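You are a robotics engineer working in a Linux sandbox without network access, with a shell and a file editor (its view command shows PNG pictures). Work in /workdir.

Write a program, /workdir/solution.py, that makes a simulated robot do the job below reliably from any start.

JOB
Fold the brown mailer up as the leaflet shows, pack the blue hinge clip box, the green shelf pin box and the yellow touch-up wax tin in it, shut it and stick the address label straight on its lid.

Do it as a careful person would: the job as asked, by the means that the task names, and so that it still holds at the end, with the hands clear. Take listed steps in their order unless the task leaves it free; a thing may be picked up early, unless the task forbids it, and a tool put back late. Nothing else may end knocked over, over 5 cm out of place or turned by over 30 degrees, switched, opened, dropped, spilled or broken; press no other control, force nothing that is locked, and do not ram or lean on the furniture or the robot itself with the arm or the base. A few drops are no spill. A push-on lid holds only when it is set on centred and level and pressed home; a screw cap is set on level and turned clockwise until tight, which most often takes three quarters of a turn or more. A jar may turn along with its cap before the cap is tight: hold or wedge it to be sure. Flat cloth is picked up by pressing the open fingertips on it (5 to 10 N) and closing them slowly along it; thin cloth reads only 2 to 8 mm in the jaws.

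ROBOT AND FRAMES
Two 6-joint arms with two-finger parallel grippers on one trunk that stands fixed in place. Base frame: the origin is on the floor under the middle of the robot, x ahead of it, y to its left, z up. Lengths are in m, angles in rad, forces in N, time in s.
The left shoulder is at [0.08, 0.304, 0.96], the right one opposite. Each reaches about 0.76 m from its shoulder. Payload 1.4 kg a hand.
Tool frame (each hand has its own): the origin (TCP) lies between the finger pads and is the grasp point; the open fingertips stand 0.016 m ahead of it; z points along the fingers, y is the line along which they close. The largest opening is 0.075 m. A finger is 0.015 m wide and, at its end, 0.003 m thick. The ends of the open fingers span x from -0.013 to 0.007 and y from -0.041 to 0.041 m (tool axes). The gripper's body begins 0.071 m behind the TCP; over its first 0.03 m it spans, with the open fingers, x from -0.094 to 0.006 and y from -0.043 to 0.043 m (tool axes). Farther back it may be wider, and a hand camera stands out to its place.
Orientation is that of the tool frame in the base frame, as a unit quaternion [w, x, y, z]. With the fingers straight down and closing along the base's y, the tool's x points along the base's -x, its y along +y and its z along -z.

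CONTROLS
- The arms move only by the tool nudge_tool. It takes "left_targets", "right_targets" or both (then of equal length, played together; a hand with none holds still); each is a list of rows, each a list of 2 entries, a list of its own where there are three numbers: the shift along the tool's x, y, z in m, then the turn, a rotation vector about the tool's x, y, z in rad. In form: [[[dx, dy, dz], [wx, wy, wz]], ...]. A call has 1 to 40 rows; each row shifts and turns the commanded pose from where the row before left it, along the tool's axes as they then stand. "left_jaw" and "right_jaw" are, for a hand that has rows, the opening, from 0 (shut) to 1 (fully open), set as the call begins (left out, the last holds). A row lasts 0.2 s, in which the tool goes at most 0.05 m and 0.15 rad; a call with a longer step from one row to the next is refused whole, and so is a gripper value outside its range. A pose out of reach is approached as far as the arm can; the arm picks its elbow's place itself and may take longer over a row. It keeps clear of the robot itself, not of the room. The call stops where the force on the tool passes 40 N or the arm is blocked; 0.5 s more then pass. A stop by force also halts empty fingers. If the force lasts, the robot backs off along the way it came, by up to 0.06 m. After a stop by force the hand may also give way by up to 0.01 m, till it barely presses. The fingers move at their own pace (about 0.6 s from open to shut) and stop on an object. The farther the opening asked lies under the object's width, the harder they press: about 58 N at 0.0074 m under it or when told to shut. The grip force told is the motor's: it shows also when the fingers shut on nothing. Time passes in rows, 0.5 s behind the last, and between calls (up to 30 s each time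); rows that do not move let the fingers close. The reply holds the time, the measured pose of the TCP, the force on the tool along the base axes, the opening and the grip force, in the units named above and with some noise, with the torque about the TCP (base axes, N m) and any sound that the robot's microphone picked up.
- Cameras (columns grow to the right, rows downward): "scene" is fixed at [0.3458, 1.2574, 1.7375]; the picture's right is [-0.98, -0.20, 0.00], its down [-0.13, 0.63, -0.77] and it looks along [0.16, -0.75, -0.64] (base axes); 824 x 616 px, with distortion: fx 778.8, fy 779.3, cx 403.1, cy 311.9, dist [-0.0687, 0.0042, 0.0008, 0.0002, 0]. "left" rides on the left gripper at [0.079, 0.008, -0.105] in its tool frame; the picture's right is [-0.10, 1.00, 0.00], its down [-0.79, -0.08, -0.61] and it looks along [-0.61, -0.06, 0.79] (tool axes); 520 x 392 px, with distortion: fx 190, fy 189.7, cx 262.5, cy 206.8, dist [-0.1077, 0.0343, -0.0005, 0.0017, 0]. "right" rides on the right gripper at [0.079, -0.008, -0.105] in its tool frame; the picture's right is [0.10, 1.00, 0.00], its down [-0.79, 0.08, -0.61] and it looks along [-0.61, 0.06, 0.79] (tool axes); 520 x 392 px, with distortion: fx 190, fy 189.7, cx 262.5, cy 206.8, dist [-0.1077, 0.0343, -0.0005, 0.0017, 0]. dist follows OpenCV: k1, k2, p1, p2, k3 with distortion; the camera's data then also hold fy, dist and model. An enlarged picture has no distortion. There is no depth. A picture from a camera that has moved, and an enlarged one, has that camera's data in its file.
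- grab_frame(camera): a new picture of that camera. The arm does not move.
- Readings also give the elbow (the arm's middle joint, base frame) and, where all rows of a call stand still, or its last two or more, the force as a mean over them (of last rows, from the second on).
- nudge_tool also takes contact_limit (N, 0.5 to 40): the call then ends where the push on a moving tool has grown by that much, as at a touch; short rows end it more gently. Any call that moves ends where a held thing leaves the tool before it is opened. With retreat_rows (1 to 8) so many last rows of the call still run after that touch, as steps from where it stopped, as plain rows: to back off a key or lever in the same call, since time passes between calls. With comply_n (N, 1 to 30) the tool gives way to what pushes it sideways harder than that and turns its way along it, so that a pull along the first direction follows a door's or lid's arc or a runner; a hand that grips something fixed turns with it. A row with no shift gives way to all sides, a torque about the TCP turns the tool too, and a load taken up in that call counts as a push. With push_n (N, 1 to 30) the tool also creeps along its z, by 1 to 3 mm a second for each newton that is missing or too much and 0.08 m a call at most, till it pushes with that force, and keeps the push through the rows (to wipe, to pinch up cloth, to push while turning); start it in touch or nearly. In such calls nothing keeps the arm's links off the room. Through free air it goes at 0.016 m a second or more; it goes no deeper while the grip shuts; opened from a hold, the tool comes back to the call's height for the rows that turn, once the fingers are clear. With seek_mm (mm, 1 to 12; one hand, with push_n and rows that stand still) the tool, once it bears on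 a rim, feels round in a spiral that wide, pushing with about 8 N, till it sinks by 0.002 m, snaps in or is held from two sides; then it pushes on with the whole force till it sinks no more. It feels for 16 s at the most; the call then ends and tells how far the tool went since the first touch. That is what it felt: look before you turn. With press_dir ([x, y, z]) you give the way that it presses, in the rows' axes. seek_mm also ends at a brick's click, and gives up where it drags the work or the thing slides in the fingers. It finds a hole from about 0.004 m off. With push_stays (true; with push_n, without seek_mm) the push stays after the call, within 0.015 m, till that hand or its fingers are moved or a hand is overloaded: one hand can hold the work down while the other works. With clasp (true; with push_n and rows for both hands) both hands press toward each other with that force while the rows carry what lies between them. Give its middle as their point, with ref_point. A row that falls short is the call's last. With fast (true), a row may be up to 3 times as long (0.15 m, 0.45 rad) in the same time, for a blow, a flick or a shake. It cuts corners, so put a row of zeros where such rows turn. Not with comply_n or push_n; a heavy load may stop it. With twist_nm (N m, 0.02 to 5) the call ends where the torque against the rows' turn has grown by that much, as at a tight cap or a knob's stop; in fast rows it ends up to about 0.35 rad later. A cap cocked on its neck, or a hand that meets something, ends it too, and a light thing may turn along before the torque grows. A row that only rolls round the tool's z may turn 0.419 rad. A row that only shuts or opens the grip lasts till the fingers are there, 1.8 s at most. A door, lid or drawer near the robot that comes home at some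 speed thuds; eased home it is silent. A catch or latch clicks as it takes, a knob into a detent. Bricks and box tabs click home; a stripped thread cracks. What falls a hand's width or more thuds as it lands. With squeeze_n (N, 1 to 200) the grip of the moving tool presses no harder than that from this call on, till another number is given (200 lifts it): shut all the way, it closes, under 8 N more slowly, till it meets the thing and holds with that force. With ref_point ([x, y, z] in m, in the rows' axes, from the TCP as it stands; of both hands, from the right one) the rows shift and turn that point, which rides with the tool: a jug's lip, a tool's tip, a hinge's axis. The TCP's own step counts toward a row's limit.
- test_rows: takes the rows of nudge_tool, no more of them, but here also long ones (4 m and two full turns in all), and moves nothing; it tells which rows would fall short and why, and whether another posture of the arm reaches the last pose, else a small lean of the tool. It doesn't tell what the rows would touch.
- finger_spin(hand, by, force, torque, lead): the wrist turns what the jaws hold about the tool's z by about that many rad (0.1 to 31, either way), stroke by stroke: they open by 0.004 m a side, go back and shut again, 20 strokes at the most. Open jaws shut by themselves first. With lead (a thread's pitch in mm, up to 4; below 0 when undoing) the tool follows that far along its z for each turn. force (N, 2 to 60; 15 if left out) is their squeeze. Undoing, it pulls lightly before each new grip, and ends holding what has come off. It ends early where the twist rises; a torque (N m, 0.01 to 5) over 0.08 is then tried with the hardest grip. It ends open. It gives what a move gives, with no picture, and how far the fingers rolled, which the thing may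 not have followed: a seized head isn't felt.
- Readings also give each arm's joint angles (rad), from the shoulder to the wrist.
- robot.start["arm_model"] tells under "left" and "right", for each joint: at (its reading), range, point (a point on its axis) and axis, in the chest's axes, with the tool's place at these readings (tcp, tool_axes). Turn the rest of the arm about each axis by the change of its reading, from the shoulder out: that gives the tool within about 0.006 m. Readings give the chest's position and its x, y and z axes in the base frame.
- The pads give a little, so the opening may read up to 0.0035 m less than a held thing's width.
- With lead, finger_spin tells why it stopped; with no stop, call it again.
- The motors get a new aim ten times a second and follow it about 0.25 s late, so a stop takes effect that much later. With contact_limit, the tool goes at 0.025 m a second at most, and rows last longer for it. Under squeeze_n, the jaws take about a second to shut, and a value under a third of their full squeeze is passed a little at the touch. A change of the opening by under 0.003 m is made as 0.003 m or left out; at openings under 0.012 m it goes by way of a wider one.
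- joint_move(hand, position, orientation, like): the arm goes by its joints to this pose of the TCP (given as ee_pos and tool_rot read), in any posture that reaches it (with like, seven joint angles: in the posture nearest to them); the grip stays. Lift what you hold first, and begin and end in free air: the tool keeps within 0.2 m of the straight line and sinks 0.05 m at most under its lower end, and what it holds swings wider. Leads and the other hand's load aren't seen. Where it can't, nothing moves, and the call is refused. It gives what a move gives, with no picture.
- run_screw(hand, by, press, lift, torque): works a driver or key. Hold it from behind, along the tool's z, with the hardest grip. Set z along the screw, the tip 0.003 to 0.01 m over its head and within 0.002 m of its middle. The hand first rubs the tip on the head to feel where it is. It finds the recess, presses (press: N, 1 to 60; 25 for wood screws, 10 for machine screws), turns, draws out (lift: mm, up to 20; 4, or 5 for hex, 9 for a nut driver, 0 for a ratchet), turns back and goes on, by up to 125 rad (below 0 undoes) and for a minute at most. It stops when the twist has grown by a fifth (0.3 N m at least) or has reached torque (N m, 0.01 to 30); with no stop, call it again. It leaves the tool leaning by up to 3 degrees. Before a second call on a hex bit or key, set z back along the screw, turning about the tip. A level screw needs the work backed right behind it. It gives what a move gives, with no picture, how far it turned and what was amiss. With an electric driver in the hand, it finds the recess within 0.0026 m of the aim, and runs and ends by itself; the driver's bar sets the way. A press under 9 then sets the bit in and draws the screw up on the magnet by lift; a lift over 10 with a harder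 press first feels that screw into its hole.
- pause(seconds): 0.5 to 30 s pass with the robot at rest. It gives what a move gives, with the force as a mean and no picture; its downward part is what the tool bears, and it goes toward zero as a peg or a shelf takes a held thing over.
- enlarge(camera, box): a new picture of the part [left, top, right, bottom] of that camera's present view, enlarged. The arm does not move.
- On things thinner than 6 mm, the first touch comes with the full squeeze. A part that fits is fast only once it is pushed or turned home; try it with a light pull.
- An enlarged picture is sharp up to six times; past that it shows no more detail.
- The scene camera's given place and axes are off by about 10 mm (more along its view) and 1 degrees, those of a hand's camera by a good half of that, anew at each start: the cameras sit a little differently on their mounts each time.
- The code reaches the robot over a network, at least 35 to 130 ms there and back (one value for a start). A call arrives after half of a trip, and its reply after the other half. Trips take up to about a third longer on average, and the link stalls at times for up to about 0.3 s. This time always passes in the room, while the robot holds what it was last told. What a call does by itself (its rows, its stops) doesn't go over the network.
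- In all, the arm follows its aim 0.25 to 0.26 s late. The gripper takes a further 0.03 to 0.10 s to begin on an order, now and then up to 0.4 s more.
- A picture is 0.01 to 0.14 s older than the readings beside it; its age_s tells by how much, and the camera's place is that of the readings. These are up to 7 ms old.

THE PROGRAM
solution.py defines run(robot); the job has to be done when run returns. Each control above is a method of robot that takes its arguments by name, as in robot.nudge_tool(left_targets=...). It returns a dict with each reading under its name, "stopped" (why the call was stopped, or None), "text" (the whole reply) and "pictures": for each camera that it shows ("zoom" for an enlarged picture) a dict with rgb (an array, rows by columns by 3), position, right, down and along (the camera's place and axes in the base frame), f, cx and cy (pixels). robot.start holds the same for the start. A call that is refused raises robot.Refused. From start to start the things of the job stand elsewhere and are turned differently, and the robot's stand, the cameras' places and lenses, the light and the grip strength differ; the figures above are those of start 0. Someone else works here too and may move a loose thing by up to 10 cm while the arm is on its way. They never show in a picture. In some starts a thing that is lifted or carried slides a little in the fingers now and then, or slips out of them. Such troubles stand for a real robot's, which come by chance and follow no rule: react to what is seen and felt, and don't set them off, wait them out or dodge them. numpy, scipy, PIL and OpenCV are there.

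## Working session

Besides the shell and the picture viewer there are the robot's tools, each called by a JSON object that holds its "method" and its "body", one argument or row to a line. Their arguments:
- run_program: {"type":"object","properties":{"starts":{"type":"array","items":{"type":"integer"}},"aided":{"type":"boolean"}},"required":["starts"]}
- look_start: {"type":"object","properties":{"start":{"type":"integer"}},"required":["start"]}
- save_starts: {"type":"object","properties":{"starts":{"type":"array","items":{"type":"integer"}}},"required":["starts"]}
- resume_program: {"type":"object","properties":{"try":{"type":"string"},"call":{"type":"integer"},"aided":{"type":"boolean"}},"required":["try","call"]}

Start 0 reads:
t: 0.0
left_ee_pos: [0.2578, 0.3546, 0.9547]
left_tool_rot: [0.0, 0.006, 1.0, 0.003]
left_force: [0.2, 0.1, -1.1]
left_moment: [0.04, 0.03, -0.01]
left_gripper_width: 0.075
left_grasp_force: 0.1
left_joint angles: [-0.216, -0.089, 0.0, 2.012, 1.218, 1.578, -0.227]
left_elbow: [0.0568, 0.2991, 1.2229]
right_ee_pos: [0.2727, 0.0129, 0.9573]
right_tool_rot: [0.002, -0.003, 1.0, 0.007]
right_force: [-0.4, -0.2, 0.2]
right_moment: [-0.01, -0.04, 0.0]
right_gripper_width: 0.075
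right_grasp_force: 0.2
right_joint angles: [0.881, 0.513, 0.0, 1.267, 1.349, 1.564, 0.876]
right_elbow: [0.1553, -0.1841, 1.19]
chest position: [-0.0002, -0.0001, 0.9599]
chest axes: [[1.0, 0.0, 0.0], [0.0, 1.0, 0.0], [0.0, 0.0, 1.0]]
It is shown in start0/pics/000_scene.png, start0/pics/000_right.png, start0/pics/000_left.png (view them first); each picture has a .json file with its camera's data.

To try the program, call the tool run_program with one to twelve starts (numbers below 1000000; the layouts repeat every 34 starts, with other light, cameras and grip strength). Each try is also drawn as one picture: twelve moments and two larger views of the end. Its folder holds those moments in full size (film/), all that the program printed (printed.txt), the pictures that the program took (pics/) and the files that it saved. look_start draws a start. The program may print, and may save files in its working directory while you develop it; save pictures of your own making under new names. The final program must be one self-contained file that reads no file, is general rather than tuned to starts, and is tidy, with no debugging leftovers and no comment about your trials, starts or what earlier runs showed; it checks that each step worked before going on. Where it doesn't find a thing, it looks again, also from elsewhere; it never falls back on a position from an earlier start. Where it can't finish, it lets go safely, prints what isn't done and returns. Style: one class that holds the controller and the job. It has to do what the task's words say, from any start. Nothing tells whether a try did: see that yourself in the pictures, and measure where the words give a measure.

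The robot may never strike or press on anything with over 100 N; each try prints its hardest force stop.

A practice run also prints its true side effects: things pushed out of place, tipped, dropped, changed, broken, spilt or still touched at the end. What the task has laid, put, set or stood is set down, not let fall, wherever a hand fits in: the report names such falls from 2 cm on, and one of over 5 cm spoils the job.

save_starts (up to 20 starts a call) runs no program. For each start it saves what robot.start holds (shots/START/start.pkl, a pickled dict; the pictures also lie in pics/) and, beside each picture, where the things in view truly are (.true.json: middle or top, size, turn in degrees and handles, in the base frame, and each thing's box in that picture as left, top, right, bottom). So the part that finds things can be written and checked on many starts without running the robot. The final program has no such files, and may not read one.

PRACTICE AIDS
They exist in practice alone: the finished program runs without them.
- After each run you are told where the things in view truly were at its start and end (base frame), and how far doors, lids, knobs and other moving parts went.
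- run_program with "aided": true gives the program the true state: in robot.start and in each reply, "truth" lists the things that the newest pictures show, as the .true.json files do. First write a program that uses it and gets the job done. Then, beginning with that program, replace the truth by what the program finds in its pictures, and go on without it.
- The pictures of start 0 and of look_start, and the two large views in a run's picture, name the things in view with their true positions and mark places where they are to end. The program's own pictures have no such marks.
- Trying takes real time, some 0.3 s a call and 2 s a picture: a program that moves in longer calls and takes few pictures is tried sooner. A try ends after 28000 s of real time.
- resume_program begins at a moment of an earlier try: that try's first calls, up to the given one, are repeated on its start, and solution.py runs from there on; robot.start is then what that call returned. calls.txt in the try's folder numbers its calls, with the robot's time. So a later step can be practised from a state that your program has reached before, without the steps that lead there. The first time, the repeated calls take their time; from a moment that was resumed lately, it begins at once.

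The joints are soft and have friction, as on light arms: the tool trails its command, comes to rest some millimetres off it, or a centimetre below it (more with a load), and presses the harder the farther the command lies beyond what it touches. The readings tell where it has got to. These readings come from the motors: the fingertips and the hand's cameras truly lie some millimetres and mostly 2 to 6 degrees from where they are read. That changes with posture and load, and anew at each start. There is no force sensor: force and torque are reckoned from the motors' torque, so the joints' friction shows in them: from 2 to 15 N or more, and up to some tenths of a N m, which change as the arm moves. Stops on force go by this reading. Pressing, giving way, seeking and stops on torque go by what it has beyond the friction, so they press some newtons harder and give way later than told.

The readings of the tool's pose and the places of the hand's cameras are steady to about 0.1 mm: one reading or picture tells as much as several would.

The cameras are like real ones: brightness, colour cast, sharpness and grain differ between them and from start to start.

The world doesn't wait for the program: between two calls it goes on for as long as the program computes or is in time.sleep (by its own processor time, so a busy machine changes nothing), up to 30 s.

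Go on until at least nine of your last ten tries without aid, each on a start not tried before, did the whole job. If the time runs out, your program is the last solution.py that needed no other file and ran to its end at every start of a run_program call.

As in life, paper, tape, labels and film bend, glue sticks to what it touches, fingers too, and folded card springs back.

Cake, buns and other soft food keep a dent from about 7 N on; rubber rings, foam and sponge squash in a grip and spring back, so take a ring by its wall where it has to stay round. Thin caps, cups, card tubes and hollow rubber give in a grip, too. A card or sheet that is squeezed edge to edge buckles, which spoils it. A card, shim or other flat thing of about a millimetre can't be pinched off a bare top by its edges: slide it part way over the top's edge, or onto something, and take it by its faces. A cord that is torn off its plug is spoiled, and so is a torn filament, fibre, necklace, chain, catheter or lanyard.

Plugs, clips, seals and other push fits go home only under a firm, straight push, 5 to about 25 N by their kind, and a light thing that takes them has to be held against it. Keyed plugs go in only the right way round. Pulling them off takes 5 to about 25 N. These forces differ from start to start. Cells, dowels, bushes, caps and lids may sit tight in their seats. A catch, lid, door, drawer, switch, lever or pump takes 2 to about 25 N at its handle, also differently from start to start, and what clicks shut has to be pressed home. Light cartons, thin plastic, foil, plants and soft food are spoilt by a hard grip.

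```bash
cd /workdir; ls -laR . | head -50; cat start0/pics/*.json; nproc; free -g; python3 -c "import numpy, scipy, cv2, PIL; print(numpy.__version__, scipy.__version__, cv2.__version__, PIL.__version__)"
```

```text
.:
total 16
drwxr-xr-x  4 agent agent 4096 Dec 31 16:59 .
drwxr-xr-x 22 root  root  4096 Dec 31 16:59 ..
drwxr-xr-x  2 agent agent 4096 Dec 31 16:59 pics
drwxr-xr-x  3 agent agent 4096 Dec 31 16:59 start0

./pics:
total 8
drwxr-xr-x 2 agent agent 4096 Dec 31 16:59 .
drwxr-xr-x 4 agent agent 4096 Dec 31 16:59 ..

./start0:
total 12
drwxr-xr-x 3 agent agent 4096 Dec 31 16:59 .
drwxr-xr-x 4 agent agent 4096 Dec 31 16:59 ..
drwxr-xr-x 2 agent agent 4096 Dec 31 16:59 pics

./start0/pics:
total 1384
drwxr-xr-x 2 agent agent   4096 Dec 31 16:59 .
drwxr-xr-x 3 agent agent   4096 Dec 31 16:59 ..
-rw-r--r-- 1 agent agent    278 Jan  1  1970 000_left.json
-rw-r--r-- 1 agent agent 270951 Jan  1  1970 000_left.png
-rw-r--r-- 1 agent agent    275 Jan  1  1970 000_right.json
-rw-r--r-- 1 agent agent 341373 Jan  1  1970 000_right.png
-rw-r--r-- 1 agent agent    277 Jan  1  1970 000_scene.json
-rw-r--r-- 1 agent agent 777755 Jan  1  1970 000_scene.png
{"position": [0.1783, 0.3617, 1.0604], "right": [0.1102, 0.9939, 0.0078], "down": [0.7858, -0.0919, 0.6116], "along": [0.6086, -0.0612, -0.7911], "f": 190.0, "cx": 262.5, "cy": 206.8, "fy": 189.7, "dist": [-0.1077, 0.0343, -0.0005, 0.0017, 0], "model": "radial", "age_s": 0.045}{"position": [0.1939, 0.0037, 1.0608], "right": [-0.1015, 0.9947, 0.0147], "down": [0.7843, 0.071, 0.6162], "along": [0.612, 0.0741, -0.7874], "f": 190.0, "cx": 262.5, "cy": 206.8, "fy": 189.7, "dist": [-0.1077, 0.0343, -0.0005, 0.0017, 0], "model": "radial", "age_s": 0.041}{"position": [0.3458, 1.2574, 1.7375], "right": [-0.9791, -0.2035, 0.0], "down":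 [-0.1309, 0.6299, -0.7656], "along": [0.1558, -0.7496, -0.6433], "f": 778.8, "cx": 403.1, "cy": 311.9, "fy": 779.3, "dist": [-0.0687, 0.0042, 0.0008, 0.0002, 0], "model": "radial", "age_s": 0.122}2
               total        used        free      shared  buff/cache   available
Mem:               3           0           3           0           0           3
Swap:              0           0           0
2.3.5 1.16.1 4.12.0 12.3.0
```

View /workdir/start0/pics/000_scene.png

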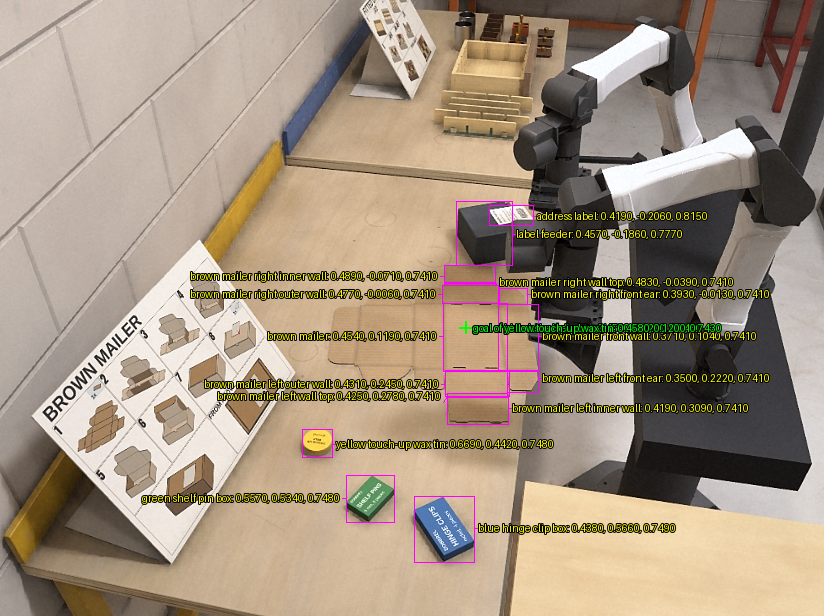

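View /workdir/start0/pics/000_right.png

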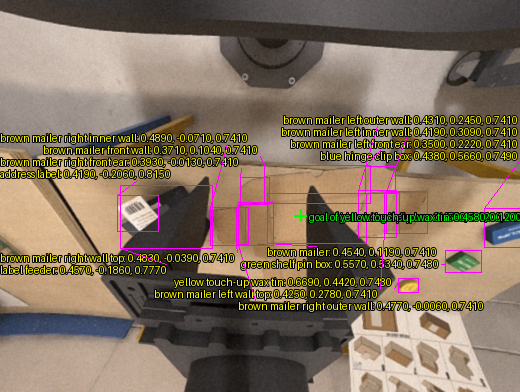

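View /workdir/start0/pics/000_left.png

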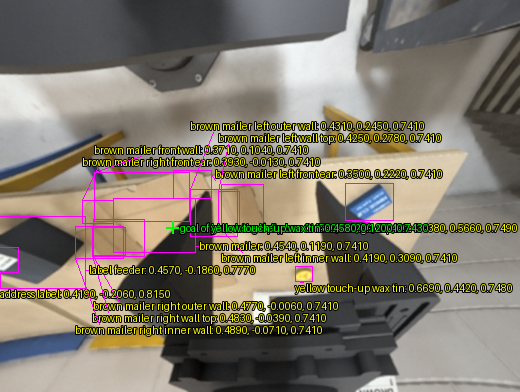

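{"method": "save_starts", "body": {
  "starts": [0,1,2,3,4,5,6,7,8,9,10,11,12,13,14,15,16]
}}

```text
shots/0: start.pkl, pics/000_scene.true.json, pics/000_right.true.json, pics/000_left.true.json
shots/1: start.pkl, pics/000_scene.true.json, pics/000_right.true.json, pics/000_left.true.json
shots/2: start.pkl, pics/000_scene.true.json, pics/000_right.true.json, pics/000_left.true.json
shots/3: start.pkl, pics/000_scene.true.json, pics/000_right.true.json, pics/000_left.true.json
shots/4: start.pkl, pics/000_scene.true.json, pics/000_right.true.json, pics/000_left.true.json
shots/5: start.pkl, pics/000_scene.true.json, pics/000_right.true.json, pics/000_left.true.json
shots/6: start.pkl, pics/000_scene.true.json, pics/000_right.true.json, pics/000_left.true.json
shots/7: start.pkl, pics/000_scene.true.json, pics/000_right.true.json, pics/000_left.true.json
shots/8: start.pkl, pics/000_scene.true.json, pics/000_right.true.json, pics/000_left.true.json
shots/9: start.pkl, pics/000_scene.true.json, pics/000_right.true.json, pics/000_left.true.json
shots/10: start.pkl, pics/000_scene.true.json, pics/000_right.true.json, pics/000_left.true.json
shots/11: start.pkl, pics/000_scene.true.json, pics/000_right.true.json, pics/000_left.true.json
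shots/12: start.pkl, pics/000_scene.true.json, pics/000_right.true.json, pics/000_left.true.json
shots/13: start.pkl, pics/000_scene.true.json, pics/000_right.true.json, pics/000_left.true.json
shots/14: start.pkl, pics/000_scene.true.json, pics/000_right.true.json, pics/000_left.true.json
shots/15: start.pkl, pics/000_scene.true.json, pics/000_right.true.json, pics/000_left.true.json
shots/16: start.pkl, pics/000_scene.true.json, pics/000_right.true.json, pics/000_left.true.json
```

```bash
cd /workdir; ls; ls -R shots/0
```

```text
pics
shots
start0
shots/0:
pics
start.pkl

shots/0/pics:
000_left.json
000_left.png
000_left.true.json
000_right.json
000_right.png
000_right.true.json
000_scene.json
000_scene.png
000_scene.true.json
```

```bash
cd /workdir; cat shots/0/pics/000_scene.true.json; echo; python3 -c "
import pickle
d=pickle.load(open('shots/0/start.pkl','rb'))
for k,v in d.items():
    if k=='pictures':
        for c,p in v.items(): print(c,{a:(b if a!='rgb' else b.shape) for a,b in p.items()})
    else: print(k,repr(v))
"
```

```text
{"time_s": 0.0, "things": [{"name": "brown mailer", "centre": [0.454, 0.119, 0.741], "size": [0.196, 0.111, 0.003], "yaw": -80.0, "tilt": 0, "foot_top_z": [0.74, 0.743], "box": [443, 303, 507, 371]}, {"name": "blue hinge clip box", "centre": [0.438, 0.566, 0.749], "size": [0.09, 0.052, 0.018], "yaw": -50.0, "tilt": 0, "foot_top_z": [0.74, 0.758], "box": [414, 496, 474, 562]}, {"name": "brown mailer inside", "top": [0.458, 0.12, 0.743], "size": [0.152, 0.084], "yaw": -80.0}, {"name": "green shelf pin box", "centre": [0.557, 0.534, 0.748], "size": [0.064, 0.044, 0.016], "yaw": -115.0, "tilt": 0, "foot_top_z": [0.74, 0.756], "box": [346, 475, 394, 522]}, {"name": "yellow touch-up wax tin", "centre": [0.669, 0.442, 0.748], "size":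 [0.048, 0.048, 0.016], "yaw": 1.0, "tilt": 0, "foot_top_z": [0.74, 0.756], "box": [302, 429, 332, 457]}, {"name": "address label", "centre": [0.419, -0.206, 0.815], "size": [0.06, 0.08, 0.0], "yaw": -62.0, "tilt": 0, "foot_top_z": [0.815, 0.816], "box": [489, 205, 533, 225]}, {"name": "brown mailer right front ear", "centre": [0.393, -0.013, 0.741], "handles": [[0.4, -0.031, 0.741]], "moves": "turns", "axis": [-0.98, -0.18, 0.0], "pivot": [0.387, 0.011, 0.741], "now": -0.0, "shut_open": [90.0, 0.0], "box": [498, 288, 527, 304]}, {"name": "brown mailer front wall", "centre": [0.371, 0.104, 0.741], "moves": "turns", "axis": [-0.18, 0.98, 0.0], "pivot": [0.399, 0.109, 0.741], "now": 0.0, "shut_open": [90.0, 0.0], "box": [498, 304, 538, 371]}, {"name": "brown mailer left front ear", "centre": [0.35, 0.222, 0.741], "handles": [[0.351, 0.241, 0.741]], "moves": "turns", "axis": [0.98, 0.18, 0.0], "pivot": [0.352, 0.197, 0.741], "now": -0.0, "shut_open": [90.0, 0.0], "box": [507, 370, 538, 392]}, {"name": "brown mailer left inner wall", "centre": [0.419, 0.309, 0.741], "handles": [[0.415, 0.33, 0.741]], "moves": "turns", "axis": [0.98, 0.18, 0.0], "pivot": [0.424, 0.281, 0.741], "now": 0.0, "shut_open": [90.0, 0.0], "box": [447, 397, 508, 424]}, {"name": "brown mailer left wall top", "centre": [0.425, 0.278, 0.741], "moves": "turns", "axis": [0.98, 0.18, 0.0], "pivot": [0.426, 0.274, 0.741], "now": 0.0, "shut_open": [90.0, 0.0], "box": [447, 393, 507, 397]}, {"name": "brown mailer right outer wall", "centre": [0.477, -0.006, 0.741], "moves": "turns", "axis": [-0.98, -0.18, 0.0], "pivot": [0.472, 0.023, 0.741], "now": -0.0, "shut_open": [90.0, 0.0], "box": [442, 285, 499, 303]}, {"name": "brown mailer left outer wall", "centre": [0.431, 0.245, 0.741], "moves": "turns", "axis": [0.98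, 0.18, 0.0], "pivot": [0.436, 0.216, 0.741], "now": -0.0, "shut_open": [90.0, 0.0], "box": [445, 370, 509, 396]}, {"name": "brown mailer right wall top", "centre": [0.483, -0.039, 0.741], "moves": "turns", "axis": [-0.98, -0.18, 0.0], "pivot": [0.482, -0.035, 0.741], "now": 0.0, "shut_open": [90.0, 0.0], "box": [444, 282, 495, 285]}, {"name": "brown mailer right inner wall", "centre": [0.489, -0.071, 0.741], "handles": [[0.493, -0.091, 0.741]], "moves": "turns", "axis": [-0.98, -0.18, 0.0], "pivot": [0.484, -0.042, 0.741], "now": 0.0, "shut_open": [90.0, 0.0], "box": [444, 265, 495, 283]}, {"name": "label feeder", "centre": [0.457, -0.186, 0.777], "size": [0.12, 0.118, 0.075], "yaw": -62.0, "tilt": 0, "foot_top_z": [0.74, 0.815], "box": [456, 201, 512, 265]}]}
stopped None
text 't: 0.0\nleft_ee_pos: [0.2578, 0.3546, 0.9547]\nleft_tool_rot: [0.0, 0.006, 1.0, 0.003]\nleft_force: [0.2, 0.1, -1.1]\nleft_moment: [0.04, 0.03, -0.01]\nleft_gripper_width: 0.075\nleft_grasp_force: 0.1\nleft_joint angles: [-0.216, -0.089, 0.0, 2.012, 1.218, 1.578, -0.227]\nleft_elbow: [0.0568, 0.2991, 1.2229]\nright_ee_pos: [0.2727, 0.0129, 0.9573]\nright_tool_rot: [0.002, -0.003, 1.0, 0.007]\nright_force: [-0.4, -0.2, 0.2]\nright_moment: [-0.01, -0.04, 0.0]\nright_gripper_width: 0.075\nright_grasp_force: 0.2\nright_joint angles: [0.881, 0.513, 0.0, 1.267, 1.349, 1.564, 0.876]\nright_elbow: [0.1553, -0.1841, 1.19]\nchest position: [-0.0002, -0.0001, 0.9599]\nchest axes: [[1.0, 0.0, 0.0], [0.0, 1.0, 0.0], [0.0, 0.0, 1.0]]'
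t 0.0
left_ee_pos [0.2578, 0.3546, 0.9547]
left_tool_rot [0.0, 0.006, 1.0, 0.003]
left_force [0.2, 0.1, -1.1]
left_moment [0.04, 0.03, -0.01]
left_gripper_width 0.075
left_grasp_force 0.1
left_joint angles [-0.216, -0.089, 0.0, 2.012, 1.218, 1.578, -0.227]
left_elbow [0.0568, 0.2991, 1.2229]
right_ee_pos [0.2727, 0.0129, 0.9573]
right_tool_rot [0.002, -0.003, 1.0, 0.007]
right_force [-0.4, -0.2, 0.2]
right_moment [-0.01, -0.04, 0.0]
right_gripper_width 0.075
right_grasp_force 0.2
right_joint angles [0.881, 0.513, 0.0, 1.267, 1.349, 1.564, 0.876]
right_elbow [0.1553, -0.1841, 1.19]
chest position [-0.0002, -0.0001, 0.9599]
chest axes [[1.0, 0.0, 0.0], [0.0, 1.0, 0.0], [0.0, 0.0, 1.0]]
scene {'position': array([0.3458, 1.2574, 1.7375]), 'right': array([-0.9791, -0.2035,  0.    ]), 'down': array([-0.1309,  0.6299, -0.7656]), 'along': array([ 0.1558, -0.7496, -0.6433]), 'f': 778.8, 'cx': 403.1, 'cy': 311.9, 'fy': 779.3, 'dist': array([-0.0687,  0.0042,  0.0008,  0.0002,  0.    ]), 'model': 'radial', 'age_s': 0.122, 'rgb': (616, 824, 3)}
right {'position': array([0.1939, 0.0037, 1.0608]), 'right': array([-0.1015,  0.9947,  0.0147]), 'down': array([0.7843, 0.071 , 0.6162]), 'along': array([ 0.612 ,  0.0741, -0.7874]), 'f': 190.0, 'cx': 262.5, 'cy': 206.8, 'fy': 189.7, 'dist': array([-0.1077,  0.0343, -0.0005,  0.0017,  0.    ]), 'model': 'radial', 'age_s': 0.041, 'rgb': (392, 520, 3)}
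left {'position': array([0.1783, 0.3617, 1.0604]), 'right': array([0.1102, 0.9939, 0.0078]), 'down': array([ 0.7858, -0.0919,  0.6116]), 'along': array([ 0.6086, -0.0612, -0.7911]), 'f': 190.0, 'cx': 262.5, 'cy': 206.8, 'fy': 189.7, 'dist': array([-0.1077,  0.0343, -0.0005,  0.0017,  0.    ]), 'model': 'radial', 'age_s': 0.045, 'rgb': (392, 520, 3)}
arm_model {'left': {'at': [-0.21555, -0.08884, 0.0, 2.01149, 1.21772, 1.57708, -0.22759], 'range': [[-2.58309, 3.01942], [-1.53589, 2.05949], [0.0, 0.0], [0.03491, 3.05433], [-1.53589, 1.53589], [0.03491, 3.10669], [-2.05949, 2.05949]], 'point': [[0.06, 0.3, -0.0409], [0.0795, 0.3043, 0.0], [0.0795, 0.3043, 0.0], [0.0566, 0.2992, 0.263], [0.3015, 0.3529, 0.2348], [0.3402, 0.3613, 0.1609], [0.3016, 0.3531, 0.1255]], 'axis': [[0.0, 0.0, -1.0], [-0.2139, 0.9769, 0.0], [0.0, 0.0, 0.0], [-0.2139, 0.9769, 0.0], [-0.2139, 0.9769, 0.0], [0.9769, 0.2139, 0.0013], [0.0001, -0.0064, 1.0]], 'slides': [False, False, False, False, False, False, False], 'tcp': [0.2576, 0.3545, -0.0054], 'tool_axes': [[-0.9999, 0.012, 0.0001], [0.012, 0.9999, 0.0064], [-0.0001, 0.0064, -1.0]]}, 'right': {'at': [0.88122, 0.51382, 0.0, 1.26641, 1.34862, 1.56434, 0.87633], 'range': [[-2.58309, 3.01942], [-1.53589, 2.05949], [0.0, 0.0], [0.03491, 3.05433], [-1.53589, 1.53589], [0.03491, 3.10669], [-2.05949, 2.05949]], 'point': [[0.06, -0.3, -0.0409], [0.0727, -0.2846, 0.0], [0.0727, -0.2846, 0.0], [0.1553, -0.1844, 0.2299], [0.3157, 0.0101, 0.2376], [0.3414, 0.0413, 0.1642], [0.3164, 0.0113, 0.1284]], 'axis': [[0.0, 0.0, 1.0], [-0.7715, 0.6362, 0.0], [0.0, 0.0, 0.0], [-0.7715, 0.6362, 0.0], [-0.7715, 0.6362, 0.0], [-0.6362, -0.7714, -0.0128], [0.0031, 0.014, -0.9999]], 'slides': [False, False, False, False, False, False, False], 'tcp': [0.2728, 0.0129, -0.0028],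 'tool_axes': [[-1.0, -0.0049, -0.0032], [-0.005, 0.9999, 0.014], [0.0031, 0.014, -0.9999]]}}
```

{"method": "save_starts", "body": {
  "starts": [17,18,19,20,21,22,23,24,25,26,27,28,29,30,31,32,33]
}}

```text
shots/17: start.pkl, pics/000_scene.true.json, pics/000_right.true.json, pics/000_left.true.json
shots/18: start.pkl, pics/000_scene.true.json, pics/000_right.true.json, pics/000_left.true.json
shots/19: start.pkl, pics/000_scene.true.json, pics/000_right.true.json, pics/000_left.true.json
shots/20: start.pkl, pics/000_scene.true.json, pics/000_right.true.json, pics/000_left.true.json
shots/21: start.pkl, pics/000_scene.true.json, pics/000_right.true.json, pics/000_left.true.json
shots/22: start.pkl, pics/000_scene.true.json, pics/000_right.true.json, pics/000_left.true.json
shots/23: start.pkl, pics/000_scene.true.json, pics/000_right.true.json, pics/000_left.true.json
shots/24: start.pkl, pics/000_scene.true.json, pics/000_right.true.json, pics/000_left.true.json
shots/25: start.pkl, pics/000_scene.true.json, pics/000_right.true.json, pics/000_left.true.json
shots/26: start.pkl, pics/000_scene.true.json, pics/000_right.true.json, pics/000_left.true.json
shots/27: start.pkl, pics/000_scene.true.json, pics/000_right.true.json, pics/000_left.true.json
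shots/28: start.pkl, pics/000_scene.true.json, pics/000_right.true.json, pics/000_left.true.json
shots/29: start.pkl, pics/000_scene.true.json, pics/000_right.true.json, pics/000_left.true.json
shots/30: start.pkl, pics/000_scene.true.json, pics/000_right.true.json, pics/000_left.true.json
shots/31: start.pkl, pics/000_scene.true.json, pics/000_right.true.json, pics/000_left.true.json
shots/32: start.pkl, pics/000_scene.true.json, pics/000_right.true.json, pics/000_left.true.json
shots/33: start.pkl, pics/000_scene.true.json, pics/000_right.true.json, pics/000_left.true.json
```

View /workdir/shots/0/pics/000_scene.png

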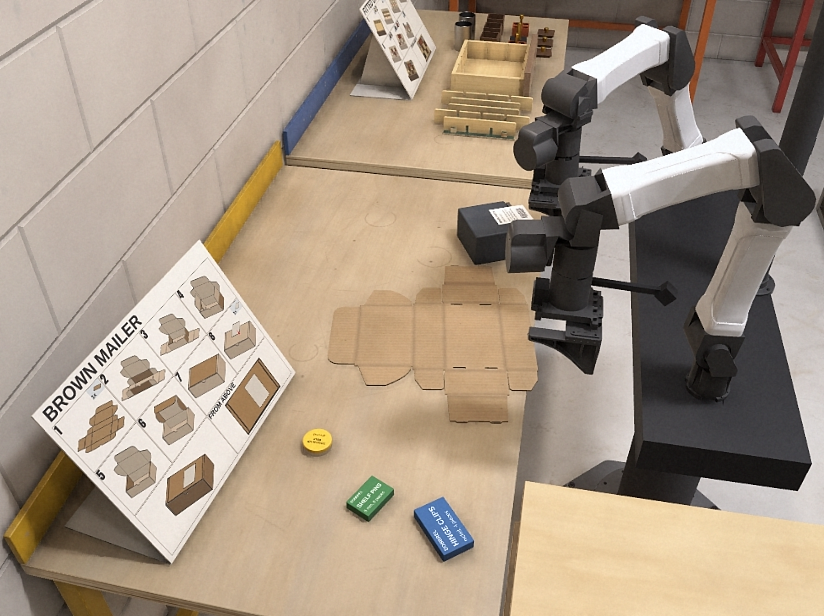

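```bash
cd /workdir; cat > solution.py <<'E'
def run(robot):
    for box in ([20,230,310,570],[30,380,170,520],[100,280,240,420],[160,260,300,400],[130,400,270,540],[170,330,310,470],[320,255,550,430],[440,180,560,280],[320,280,440,400],[420,255,545,350],[420,340,545,435]):
        r=robot.enlarge(camera="scene",box=box)
        print(r["text"], {k:(v if k!='rgb' else v.shape) for k,v in r["pictures"]["zoom"].items()})
E
python3 - <<'E'
import json,pickle
import numpy as np
for s in range(34):
    T={}
    for c in ('left','right','scene'):
        for t in json.load(open(f'/workdir/shots/{s}/pics/000_{c}.true.json'))['things']: T[t['name']]=t
    d=pickle.load(open(f'/workdir/shots/{s}/start.pkl','rb'))
    o=f'{s:2d} '
    for n in T:
        t=T[n]
        if 'size' in t and 'centre' in t:
            o+=f" {n[:7]} {t['centre'][0]:.2f},{t['centre'][1]:.2f} y{t['yaw']:.0f}"
    print(o,T['brown mailer']['size'],T['brown mailer']['centre'][2],d['pictures']['scene']['position'])
E
```

```text
 0  brown m 0.45,0.12 y-80 blue hi 0.44,0.57 y-50 green s 0.56,0.53 y-115 yellow  0.67,0.44 y1 address 0.42,-0.21 y-62 label f 0.46,-0.19 y-62 [0.196, 0.111, 0.003] 0.741 [0.3458 1.2574 1.7375]
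 1  brown m 0.35,0.12 y-93 blue hi 0.42,0.51 y-102 green s 0.34,0.41 y164 yellow  0.48,0.36 y93 address 0.34,-0.27 y-97 [0.196, 0.111, 0.003] 0.741 [-0.049   0.8444  1.416 ]
 2  brown m 0.44,0.03 y-105 blue hi 0.38,0.50 y-57 green s 0.31,0.26 y71 yellow  0.38,0.38 y-171 address 0.47,-0.23 y-59 label f 0.51,-0.21 y-59 [0.196, 0.111, 0.003] 0.741 [0.1187 0.7616 1.4752]
 3  brown m 0.42,0.00 y-120 blue hi 0.46,0.30 y-30 green s 0.32,0.22 y-6 yellow  0.62,0.41 y-108 address 0.35,-0.30 y-70 label f 0.39,-0.29 y-70 [0.196, 0.111, 0.003] 0.741 [0.2646 0.8248 1.5383]
 4  brown m 0.46,0.03 y-124 blue hi 0.39,0.35 y-17 green s 0.56,0.41 y2 yellow  0.68,0.24 y37 address 0.46,-0.36 y-104 label f 0.51,-0.38 y-104 [0.196, 0.111, 0.003] 0.741 [0.0684 1.1503 2.1488]
 5  brown m 0.49,-0.03 y-89 blue hi 0.53,0.28 y75 green s 0.56,0.42 y2 yellow  0.68,0.25 y-14 address 0.65,-0.30 y-87 [0.196, 0.111, 0.003] 0.741 [ 0.0987 -0.6286  1.983 ]
 6  brown m 0.45,0.09 y-118 blue hi 0.45,0.47 y-12 green s 0.65,0.36 y-144 yellow  0.46,0.38 y112 address 0.37,-0.25 y-123 label f 0.40,-0.27 y-123 [0.196, 0.111, 0.003] 0.741 [ 0.1717 -0.7306  1.8615]
 7  brown m 0.38,0.15 y-106 blue hi 0.47,0.44 y83 green s 0.56,0.32 y-125 yellow  0.43,0.55 y126 address 0.40,-0.24 y-56 label f 0.44,-0.22 y-56 [0.196, 0.111, 0.003] 0.741 [0.2983 0.9503 1.3875]
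 8  brown m 0.43,0.03 y-84 blue hi 0.50,0.41 y-137 green s 0.58,0.30 y-100 yellow  0.68,0.33 y-100 address 0.49,-0.32 y-54 [0.196, 0.111, 0.003] 0.741 [ 0.1961 -0.7261  1.4097]
 9  brown m 0.45,0.06 y44 blue hi 0.35,0.42 y-25 green s 0.51,0.31 y-73 yellow  0.39,0.59 y-90 address 0.51,-0.14 y-121 label f 0.55,-0.16 y-121 [0.196, 0.111, 0.003] 0.741 [0.3019 1.2422 1.6852]
10  brown m 0.47,0.07 y32 blue hi 0.42,0.52 y111 green s 0.58,0.29 y16 yellow  0.54,0.43 y-160 address 0.40,-0.23 y-90 [0.196, 0.111, 0.003] 0.741 [-0.1645  1.0235  1.7322]
11  brown m 0.44,0.12 y-107 blue hi 0.62,0.36 y111 green s 0.46,0.45 y-31 yellow  0.61,0.50 y168 address 0.47,-0.22 y-92 label f 0.52,-0.22 y-92 [0.196, 0.111, 0.003] 0.741 [ 0.0182 -0.3792  1.6892]
12  brown m 0.42,0.02 y-101 blue hi 0.48,0.28 y0 green s 0.59,0.29 y-86 yellow  0.31,0.27 y59 address 0.36,-0.33 y-72 [0.196, 0.111, 0.003] 0.741 [0.015  0.8095 1.3756]
13  brown m 0.47,0.02 y-135 blue hi 0.54,0.34 y-139 green s 0.37,0.23 y-25 yellow  0.53,0.24 y-60 address 0.45,-0.31 y-73 [0.196, 0.111, 0.003] 0.741 [ 0.203  -0.5596  1.5635]
14  brown m 0.45,0.12 y-95 blue hi 0.43,0.55 y131 green s 0.54,0.38 y-59 yellow  0.69,0.38 y156 address 0.41,-0.24 y-106 [0.196, 0.111, 0.003] 0.741 [-0.361   0.9004  1.6437]
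15  brown m 0.39,0.14 y-76 blue hi 0.56,0.49 y-32 green s 0.29,0.54 y-123 yellow  0.59,0.39 y146 address 0.38,-0.26 y-101 [0.196, 0.111, 0.003] 0.742 [0.3436 0.9788 1.4735]
16  brown m 0.33,0.02 y-93 blue hi 0.36,0.39 y-153 green s 0.55,0.27 y-73 yellow  0.50,0.38 y161 address 0.36,-0.29 y-74 [0.196, 0.111, 0.003] 0.741 [-0.2428  1.0162  1.6385]
17  brown m 0.37,0.10 y-131 blue hi 0.25,0.30 y-79 green s 0.29,0.49 y118 yellow  0.49,0.36 y-60 address 0.33,-0.25 y-93 [0.196, 0.111, 0.003] 0.741 [0.2151 0.958  1.4093]
18  brown m 0.45,0.11 y-80 blue hi 0.53,0.44 y72 green s 0.64,0.38 y76 yellow  0.68,0.48 y-63 address 0.51,-0.23 y-55 [0.196, 0.111, 0.003] 0.741 [0.242  0.8403 1.4276]
19  brown m 0.40,0.12 y-117 blue hi 0.39,0.52 y51 green s 0.40,0.39 y127 yellow  0.55,0.48 y42 address 0.33,-0.19 y-128 label f 0.37,-0.22 y-128 [0.196, 0.111, 0.003] 0.741 [0.1193 0.9345 1.9297]
20  brown m 0.34,0.08 y-58 blue hi 0.39,0.40 y-162 green s 0.24,0.41 y133 yellow  0.53,0.40 y16 address 0.48,-0.26 y-71 [0.196, 0.111, 0.003] 0.741 [0.0143 0.8864 1.4243]
21  brown m 0.32,-0.02 y-124 blue hi 0.30,0.43 y74 green s 0.47,0.33 y-39 yellow  0.34,0.21 y45 address 0.37,-0.34 y-74 [0.196, 0.111, 0.003] 0.741 [-0.0436  0.6965  1.5333]
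22  brown m 0.44,0.11 y-75 blue hi 0.46,0.46 y-98 green s 0.57,0.35 y-172 yellow  0.52,0.57 y34 address 0.37,-0.20 y-114 label f 0.41,-0.22 y-114 [0.196, 0.111, 0.003] 0.741 [0.1882 0.769  1.6225]
23  brown m 0.42,0.09 y-120 blue hi 0.40,0.36 y-144 green s 0.49,0.49 y171 yellow  0.64,0.32 y7 address 0.45,-0.23 y-106 label f 0.49,-0.25 y-106 [0.196, 0.111, 0.003] 0.741 [-0.0239 -0.3073  1.7044]
24  brown m 0.44,0.01 y-82 blue hi 0.38,0.28 y-169 green s 0.47,0.40 y-51 yellow  0.59,0.24 y-149 address 0.51,-0.36 y-82 [0.196, 0.111, 0.003] 0.741 [0.3184 0.14   1.8273]
25  brown m 0.41,0.00 y-70 blue hi 0.38,0.34 y-170 green s 0.62,0.36 y20 yellow  0.50,0.25 y-27 address 0.53,-0.27 y-99 label f 0.57,-0.28 y-99 [0.196, 0.111, 0.003] 0.741 [0.0534 0.7724 1.4475]
26  brown m 0.46,0.19 y-105 blue hi 0.48,0.46 y78 green s 0.63,0.35 y-111 yellow  0.57,0.48 y36 address 0.63,-0.22 y-94 [0.196, 0.111, 0.003] 0.741 [ 0.3874 -0.9087  1.6474]
27  brown m 0.38,-0.01 y-115 blue hi 0.26,0.38 y-150 green s 0.41,0.40 y162 yellow  0.30,0.26 y-42 address 0.41,-0.39 y-55 [0.196, 0.111, 0.003] 0.741 [-0.7612  0.9716  1.7891]
28  brown m 0.40,-0.05 y-101 blue hi 0.35,0.28 y5 green s 0.55,0.37 y-63 yellow  0.52,0.21 y33 address 0.40,-0.40 y-64 [0.196, 0.111, 0.003] 0.741 [0.2601 0.6552 1.6033]
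29  brown m 0.47,0.02 y-99 blue hi 0.43,0.36 y-170 green s 0.65,0.29 y142 yellow  0.53,0.38 y103 address 0.52,-0.34 y-60 [0.196, 0.111, 0.003] 0.741 [0.3523 0.9883 1.8417]
30  brown m 0.38,0.01 y-91 blue hi 0.62,0.30 y-120 green s 0.42,0.42 y-22 yellow  0.52,0.32 y-141 address 0.37,-0.32 y-106 label f 0.41,-0.34 y-106 [0.196, 0.111, 0.003] 0.741 [ 0.1134 -0.1123  1.8087]
31  brown m 0.48,0.14 y-88 blue hi 0.43,0.47 y103 green s 0.54,0.51 y-175 yellow  0.66,0.35 y97 address 0.48,-0.26 y-56 label f 0.52,-0.24 y-56 [0.196, 0.111, 0.003] 0.741 [0.3963 0.7441 1.6563]
32  brown m 0.42,-0.01 y-96 blue hi 0.51,0.39 y174 green s 0.49,0.29 y15 yellow  0.57,0.26 y-102 address 0.53,-0.32 y-111 label f 0.56,-0.34 y-111 [0.196, 0.111, 0.003] 0.741 [0.3364 0.6779 1.6278]
33  brown m 0.41,0.16 y-57 blue hi 0.42,0.44 y-67 green s 0.37,0.54 y-11 yellow  0.53,0.50 y133 address 0.47,-0.17 y-63 label f 0.51,-0.15 y-63 [0.196, 0.111, 0.003] 0.741 [-0.288   0.9614  1.6366]
```

{"method": "run_program", "body": {
  "starts": [0],
  "aided": true
}}

```text
start 0: the program ran to its end; ended at 1 s after 11 calls; force stops 0; side effects: none; picture: runs/003_start0/film.png
truly, at the start (base frame, m): brown mailer middle [0.454, 0.119, 0.741], turned -80.0 degrees; blue hinge clip box middle [0.438, 0.566, 0.749], turned -50.0 degrees; brown mailer inside top [0.458, 0.12, 0.743], turned -80.0 degrees; green shelf pin box middle [0.557, 0.534, 0.748], turned -115.0 degrees; yellow touch-up wax tin middle [0.669, 0.442, 0.748], turned 1.0 degrees; address label middle [0.419, -0.206, 0.815], turned -62.0 degrees; brown mailer right front ear middle [0.393, -0.013, 0.741], turned to -0.0 degrees (shut 90.0, open 0.0); brown mailer front wall middle [0.371, 0.104, 0.741],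 turned to 0.0 degrees (shut 90.0, open 0.0); brown mailer left front ear middle [0.35, 0.222, 0.741], turned to -0.0 degrees (shut 90.0, open 0.0); brown mailer left inner wall middle [0.419, 0.309, 0.741], turned to 0.0 degrees (shut 90.0, open 0.0); brown mailer left wall top middle [0.425, 0.278, 0.741], turned to 0.0 degrees (shut 90.0, open 0.0); brown mailer right outer wall middle [0.477, -0.006, 0.741], turned to -0.0 degrees (shut 90.0, open 0.0); brown mailer left outer wall middle [0.431, 0.245, 0.741], turned to -0.0 degrees (shut 90.0, open 0.0); brown mailer right wall top middle [0.483, -0.039, 0.741], turned to 0.0 degrees (shut 90.0, open 0.0); brown mailer right inner wall middle [0.489, -0.071, 0.741], turned to 0.0 degrees (shut 90.0, open 0.0); label feeder middle [0.457, -0.186, 0.777], turned -62.0 degrees
truly, at the end (base frame, m): brown mailer middle [0.454, 0.119, 0.741], turned -80.0 degrees; blue hinge clip box middle [0.438, 0.566, 0.749], turned -50.0 degrees; brown mailer inside top [0.458, 0.12, 0.743], turned -80.0 degrees; green shelf pin box middle [0.557, 0.534, 0.748], turned -115.0 degrees; yellow touch-up wax tin middle [0.669, 0.442, 0.748], turned 1.0 degrees; address label middle [0.419, -0.206, 0.815], turned -62.0 degrees; brown mailer right front ear middle [0.393, -0.013, 0.741], turned to -0.0 degrees (shut 90.0, open 0.0); brown mailer front wall middle [0.371, 0.104, 0.741], turned to 0.0 degrees (shut 90.0, open 0.0); brown mailer left front ear middle [0.35, 0.222, 0.741], turned to -0.0 degrees (shut 90.0, open 0.0); brown mailer left inner wall middle [0.419, 0.309, 0.741], turned to 0.0 degrees (shut 90.0, open 0.0); brown mailer left wall top middle [0.425, 0.278, 0.741], turned to 0.0 degrees (shut 90.0, open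 0.0); brown mailer right outer wall middle [0.477, -0.006, 0.741], turned to -0.0 degrees (shut 90.0, open 0.0); brown mailer left outer wall middle [0.431, 0.245, 0.741], turned to -0.0 degrees (shut 90.0, open 0.0); brown mailer right wall top middle [0.483, -0.039, 0.741], turned to 0.0 degrees (shut 90.0, open 0.0); brown mailer right inner wall middle [0.489, -0.071, 0.741], turned to 0.0 degrees (shut 90.0, open 0.0); label feeder middle [0.457, -0.186, 0.777], turned -62.0 degrees
truly, parts that move: brown mailer right front ear turns from 90 (shut) to 0 (open) degrees: -0 at the start, -0 to -0 on the way, -0 at the end; brown mailer front wall turns from 90 (shut) to 0 (open) degrees: 0 at the start, 0 to 0 on the way, 0 at the end; brown mailer left front ear turns from 90 (shut) to 0 (open) degrees: -0 at the start, -0 to -0 on the way, -0 at the end; brown mailer left inner wall turns from 90 (shut) to 0 (open) degrees: 0 at the start, 0 to 0 on the way, 0 at the end; brown mailer left wall top turns from 90 (shut) to 0 (open) degrees: 0 at the start, 0 to 0 on the way, 0 at the end; brown mailer right outer wall turns from 90 (shut) to 0 (open) degrees: -0 at the start, -0 to -0 on the way, -0 at the end; brown mailer left outer wall turns from 90 (shut) to 0 (open) degrees: -0 at the start, -0 to -0 on the way, -0 at the end; brown mailer right wall top turns from 90 (shut) to 0 (open) degrees: 0 at the start, 0 to 0 on the way, 0 at the end
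.7, 'cx': 1431.0, 'cy': 140.0, 'age_s': 0.07, 'rgb': (613, 824, 3)}
4.35 times; it has an f, cx and cy of its own {'position': array([0.3458, 1.2574, 1.7375]), 'right': array([-0.9791, -0.2035,  0.    ]), 'down': array([-0.1309,  0.6299, -0.7656]), 'along': array([ 0.1558, -0.7496, -0.6433]), 'f': 3388.9, 'cx': 1169.5, 'cy': 227.5, 'age_s': 0.066, 'rgb': (613, 824, 3)}
4.29 times; it has an f, cx and cy of its own {'position': array([0.3458, 1.2574, 1.7375]), 'right': array([-0.9791, -0.2035,  0.    ]), 'down': array([-0.1309,  0.6299, -0.7656]), 'along': array([ 0.1558, -0.7496, -0.6433]), 'f': 3344.6, 'cx': 1293.5, 'cy': -379.3, 'age_s': 0.099, 'rgb': (613, 824, 3)}
4.34 times; it has an f, cx and cy of its own {'position': array([0.3458, 1.2574, 1.7375]), 'right': array([-0.9791, -0.2035,  0.    ]), 'down': array([-0.1309,  0.6299, -0.7656]), 'along': array([ 0.1558, -0.7496, -0.6433]), 'f': 3380.8, 'cx': 1124.8, 'cy': -78.6, 'age_s': 0.076, 'rgb': (613, 824, 3)}
3.49 times; it has an f, cx and cy of its own {'position': array([0.3458, 1.2574, 1.7375]), 'right': array([-0.9791, -0.2035,  0.    ]), 'down': array([-0.1309,  0.6299, -0.7656]), 'along': array([ 0.1558, -0.7496, -0.6433]), 'f': 2721.7, 'cx': 299.8, 'cy': 199.3, 'age_s': 0.109, 'rgb': (613, 824, 3)}
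6.10 times; it has an f, cx and cy of its own {'position': array([0.3458, 1.2574, 1.7375]), 'right': array([-0.9791, -0.2035,  0.    ]), 'down': array([-0.1309,  0.6299, -0.7656]), 'along': array([ 0.1558, -0.7496, -0.6433]), 'f': 4747.4, 'cx': -181.1, 'cy': 807.7, 'age_s': 0.095, 'rgb': (613, 824, 3)}
5.10 times; it has an f, cx and cy of its own {'position': array([0.3458, 1.2574, 1.7375]), 'right': array([-0.9791, -0.2035,  0.    ]), 'down': array([-0.1309,  0.6299, -0.7656]), 'along': array([ 0.1558, -0.7496, -0.6433]), 'f': 3975.7, 'cx': 530.0, 'cy': 162.9, 'age_s': 0.111, 'rgb': (613, 824, 3)}
6.44 times; it has an f, cx and cy of its own {'position': array([0.3458, 1.2574, 1.7375]), 'right': array([-0.9791, -0.2035,  0.    ]), 'down': array([-0.1309,  0.6299, -0.7656]), 'along': array([ 0.1558, -0.7496, -0.6433]), 'f': 5018.5, 'cx': -100.9, 'cy': 367.5, 'age_s': 0.087, 'rgb': (613, 824, 3)}
6.43 times; it has an f, cx and cy of its own {'position': array([0.3458, 1.2574, 1.7375]), 'right': array([-0.9791, -0.2035,  0.    ]), 'down': array([-0.1309,  0.6299, -0.7656]), 'along': array([ 0.1558, -0.7496, -0.6433]), 'f': 5009.6, 'cx': -100.5, 'cy': -180.9, 'age_s': 0.083, 'rgb': (613, 824, 3)}
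```

```bash
cd /workdir; ls -R runs/003_start0; cat runs/003_start0/calls.txt
```

```text
runs/003_start0:
calls.txt
film
film.png
pics
printed.txt
solution.py

runs/003_start0/film:
00_0s.png
01_0s.png
02_0s.png
03_0s.png
04_0s.png
05_0s.png
06_1s.png
07_1s.png
08_1s.png
09_1s.png
10_1s.png
11_1s.png

runs/003_start0/pics:
000_left.json
000_left.png
000_right.json
000_right.png
000_scene.json
000_scene.png
001_zoom.json
001_zoom.png
002_zoom.json
002_zoom.png
003_zoom.json
003_zoom.png
004_zoom.json
004_zoom.png
005_zoom.json
005_zoom.png
006_zoom.json
006_zoom.png
007_zoom.json
007_zoom.png
008_zoom.json
008_zoom.png
009_zoom.json
009_zoom.png
010_zoom.json
010_zoom.png
011_zoom.json
011_zoom.png
1 0.1 s enlarge
2 0.2 s enlarge
3 0.3 s enlarge
4 0.5 s enlarge
5 0.6 s enlarge
6 0.7 s enlarge
7 0.8 s enlarge
8 0.9 s enlarge
9 1.1 s enlarge
10 1.2 s enlarge
11 1.3 s enlarge
```

View /workdir/runs/003_start0/pics/001_zoom.png

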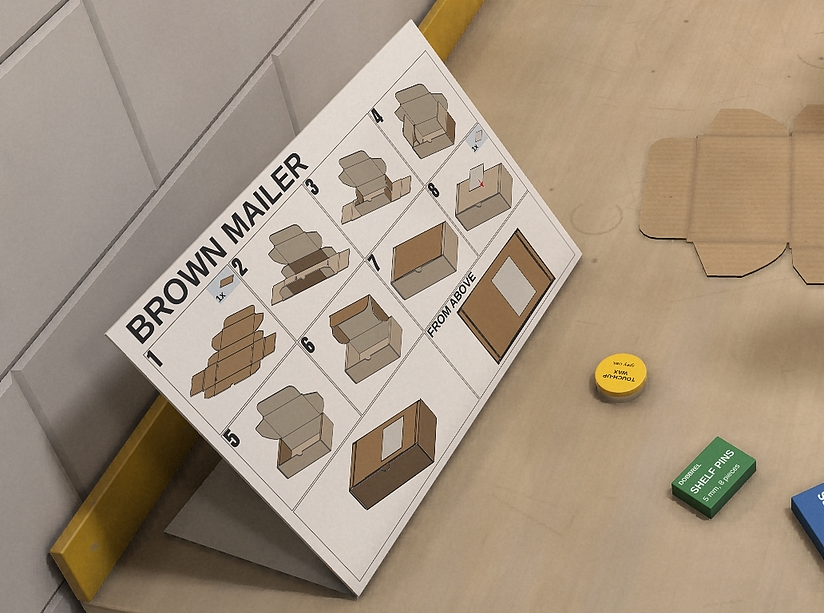

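View /workdir/runs/003_start0/pics/007_zoom.png

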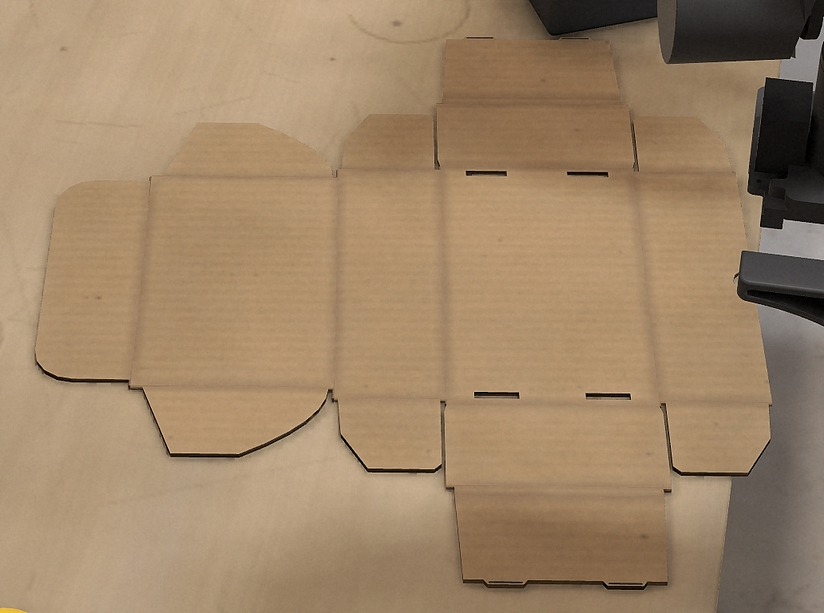

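View /workdir/runs/003_start0/pics/008_zoom.png

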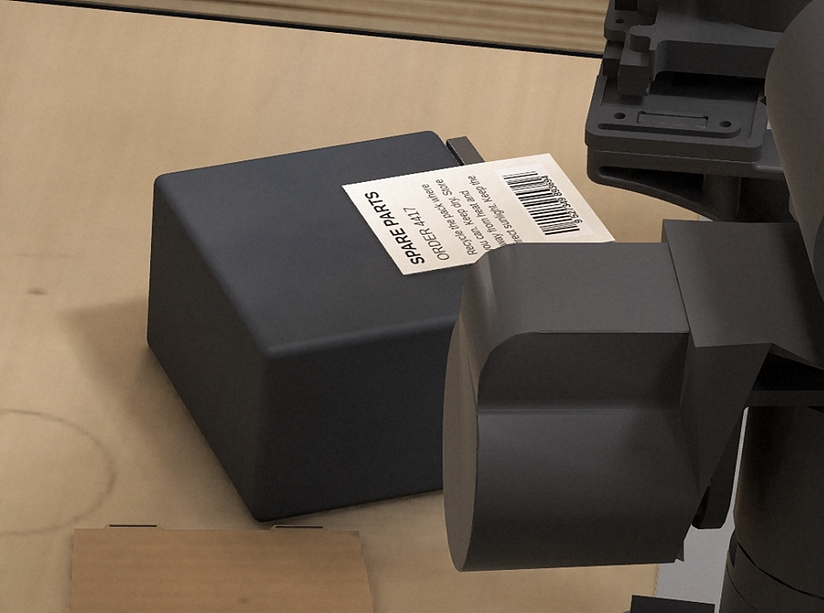

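```bash
cd /workdir; mkdir -p v; cat > mont.py <<'E'
import sys,cv2,numpy as np
def mont(files,out,cols=3,w=520,labels=True):
    ims=[]
    for f in files:
        im=cv2.imread(f) if isinstance(f,str) else f
        h=int(im.shape[0]*w/im.shape[1]); im=cv2.resize(im,(w,h),interpolation=cv2.INTER_AREA if w<im.shape[1] else cv2.INTER_CUBIC)
        if labels and isinstance(f,str):
            p=f.split('/'); t=(p[-3] if len(p)>2 else '')+'/'+p[-1][:-4]
            cv2.putText(im,t,(3,14),0,0.45,(0,0,0),3); cv2.putText(im,t,(3,14),0,0.45,(0,255,255),1)
        ims.append(im)
    H=max(i.shape[0] for i in ims); rows=(len(ims)+cols-1)//cols
    o=np.zeros((rows*H,cols*w,3),np.uint8)
    for k,i in enumerate(ims): o[k//cols*H:k//cols*H+i.shape[0],k%cols*w:(k%cols+1)*w]=i
    cv2.imwrite(out,o)
if __name__=='__main__':
    mont(sys.argv[4:],sys.argv[1],int(sys.argv[2]),int(sys.argv[3]))
E
python3 mont.py v/a.png 4 500 $(for i in 1 2 3 4 5 6 8 9 10 11 12 13 14 16 17 20; do echo shots/$i/pics/000_scene.png; done)
```

```text
(no output)
```

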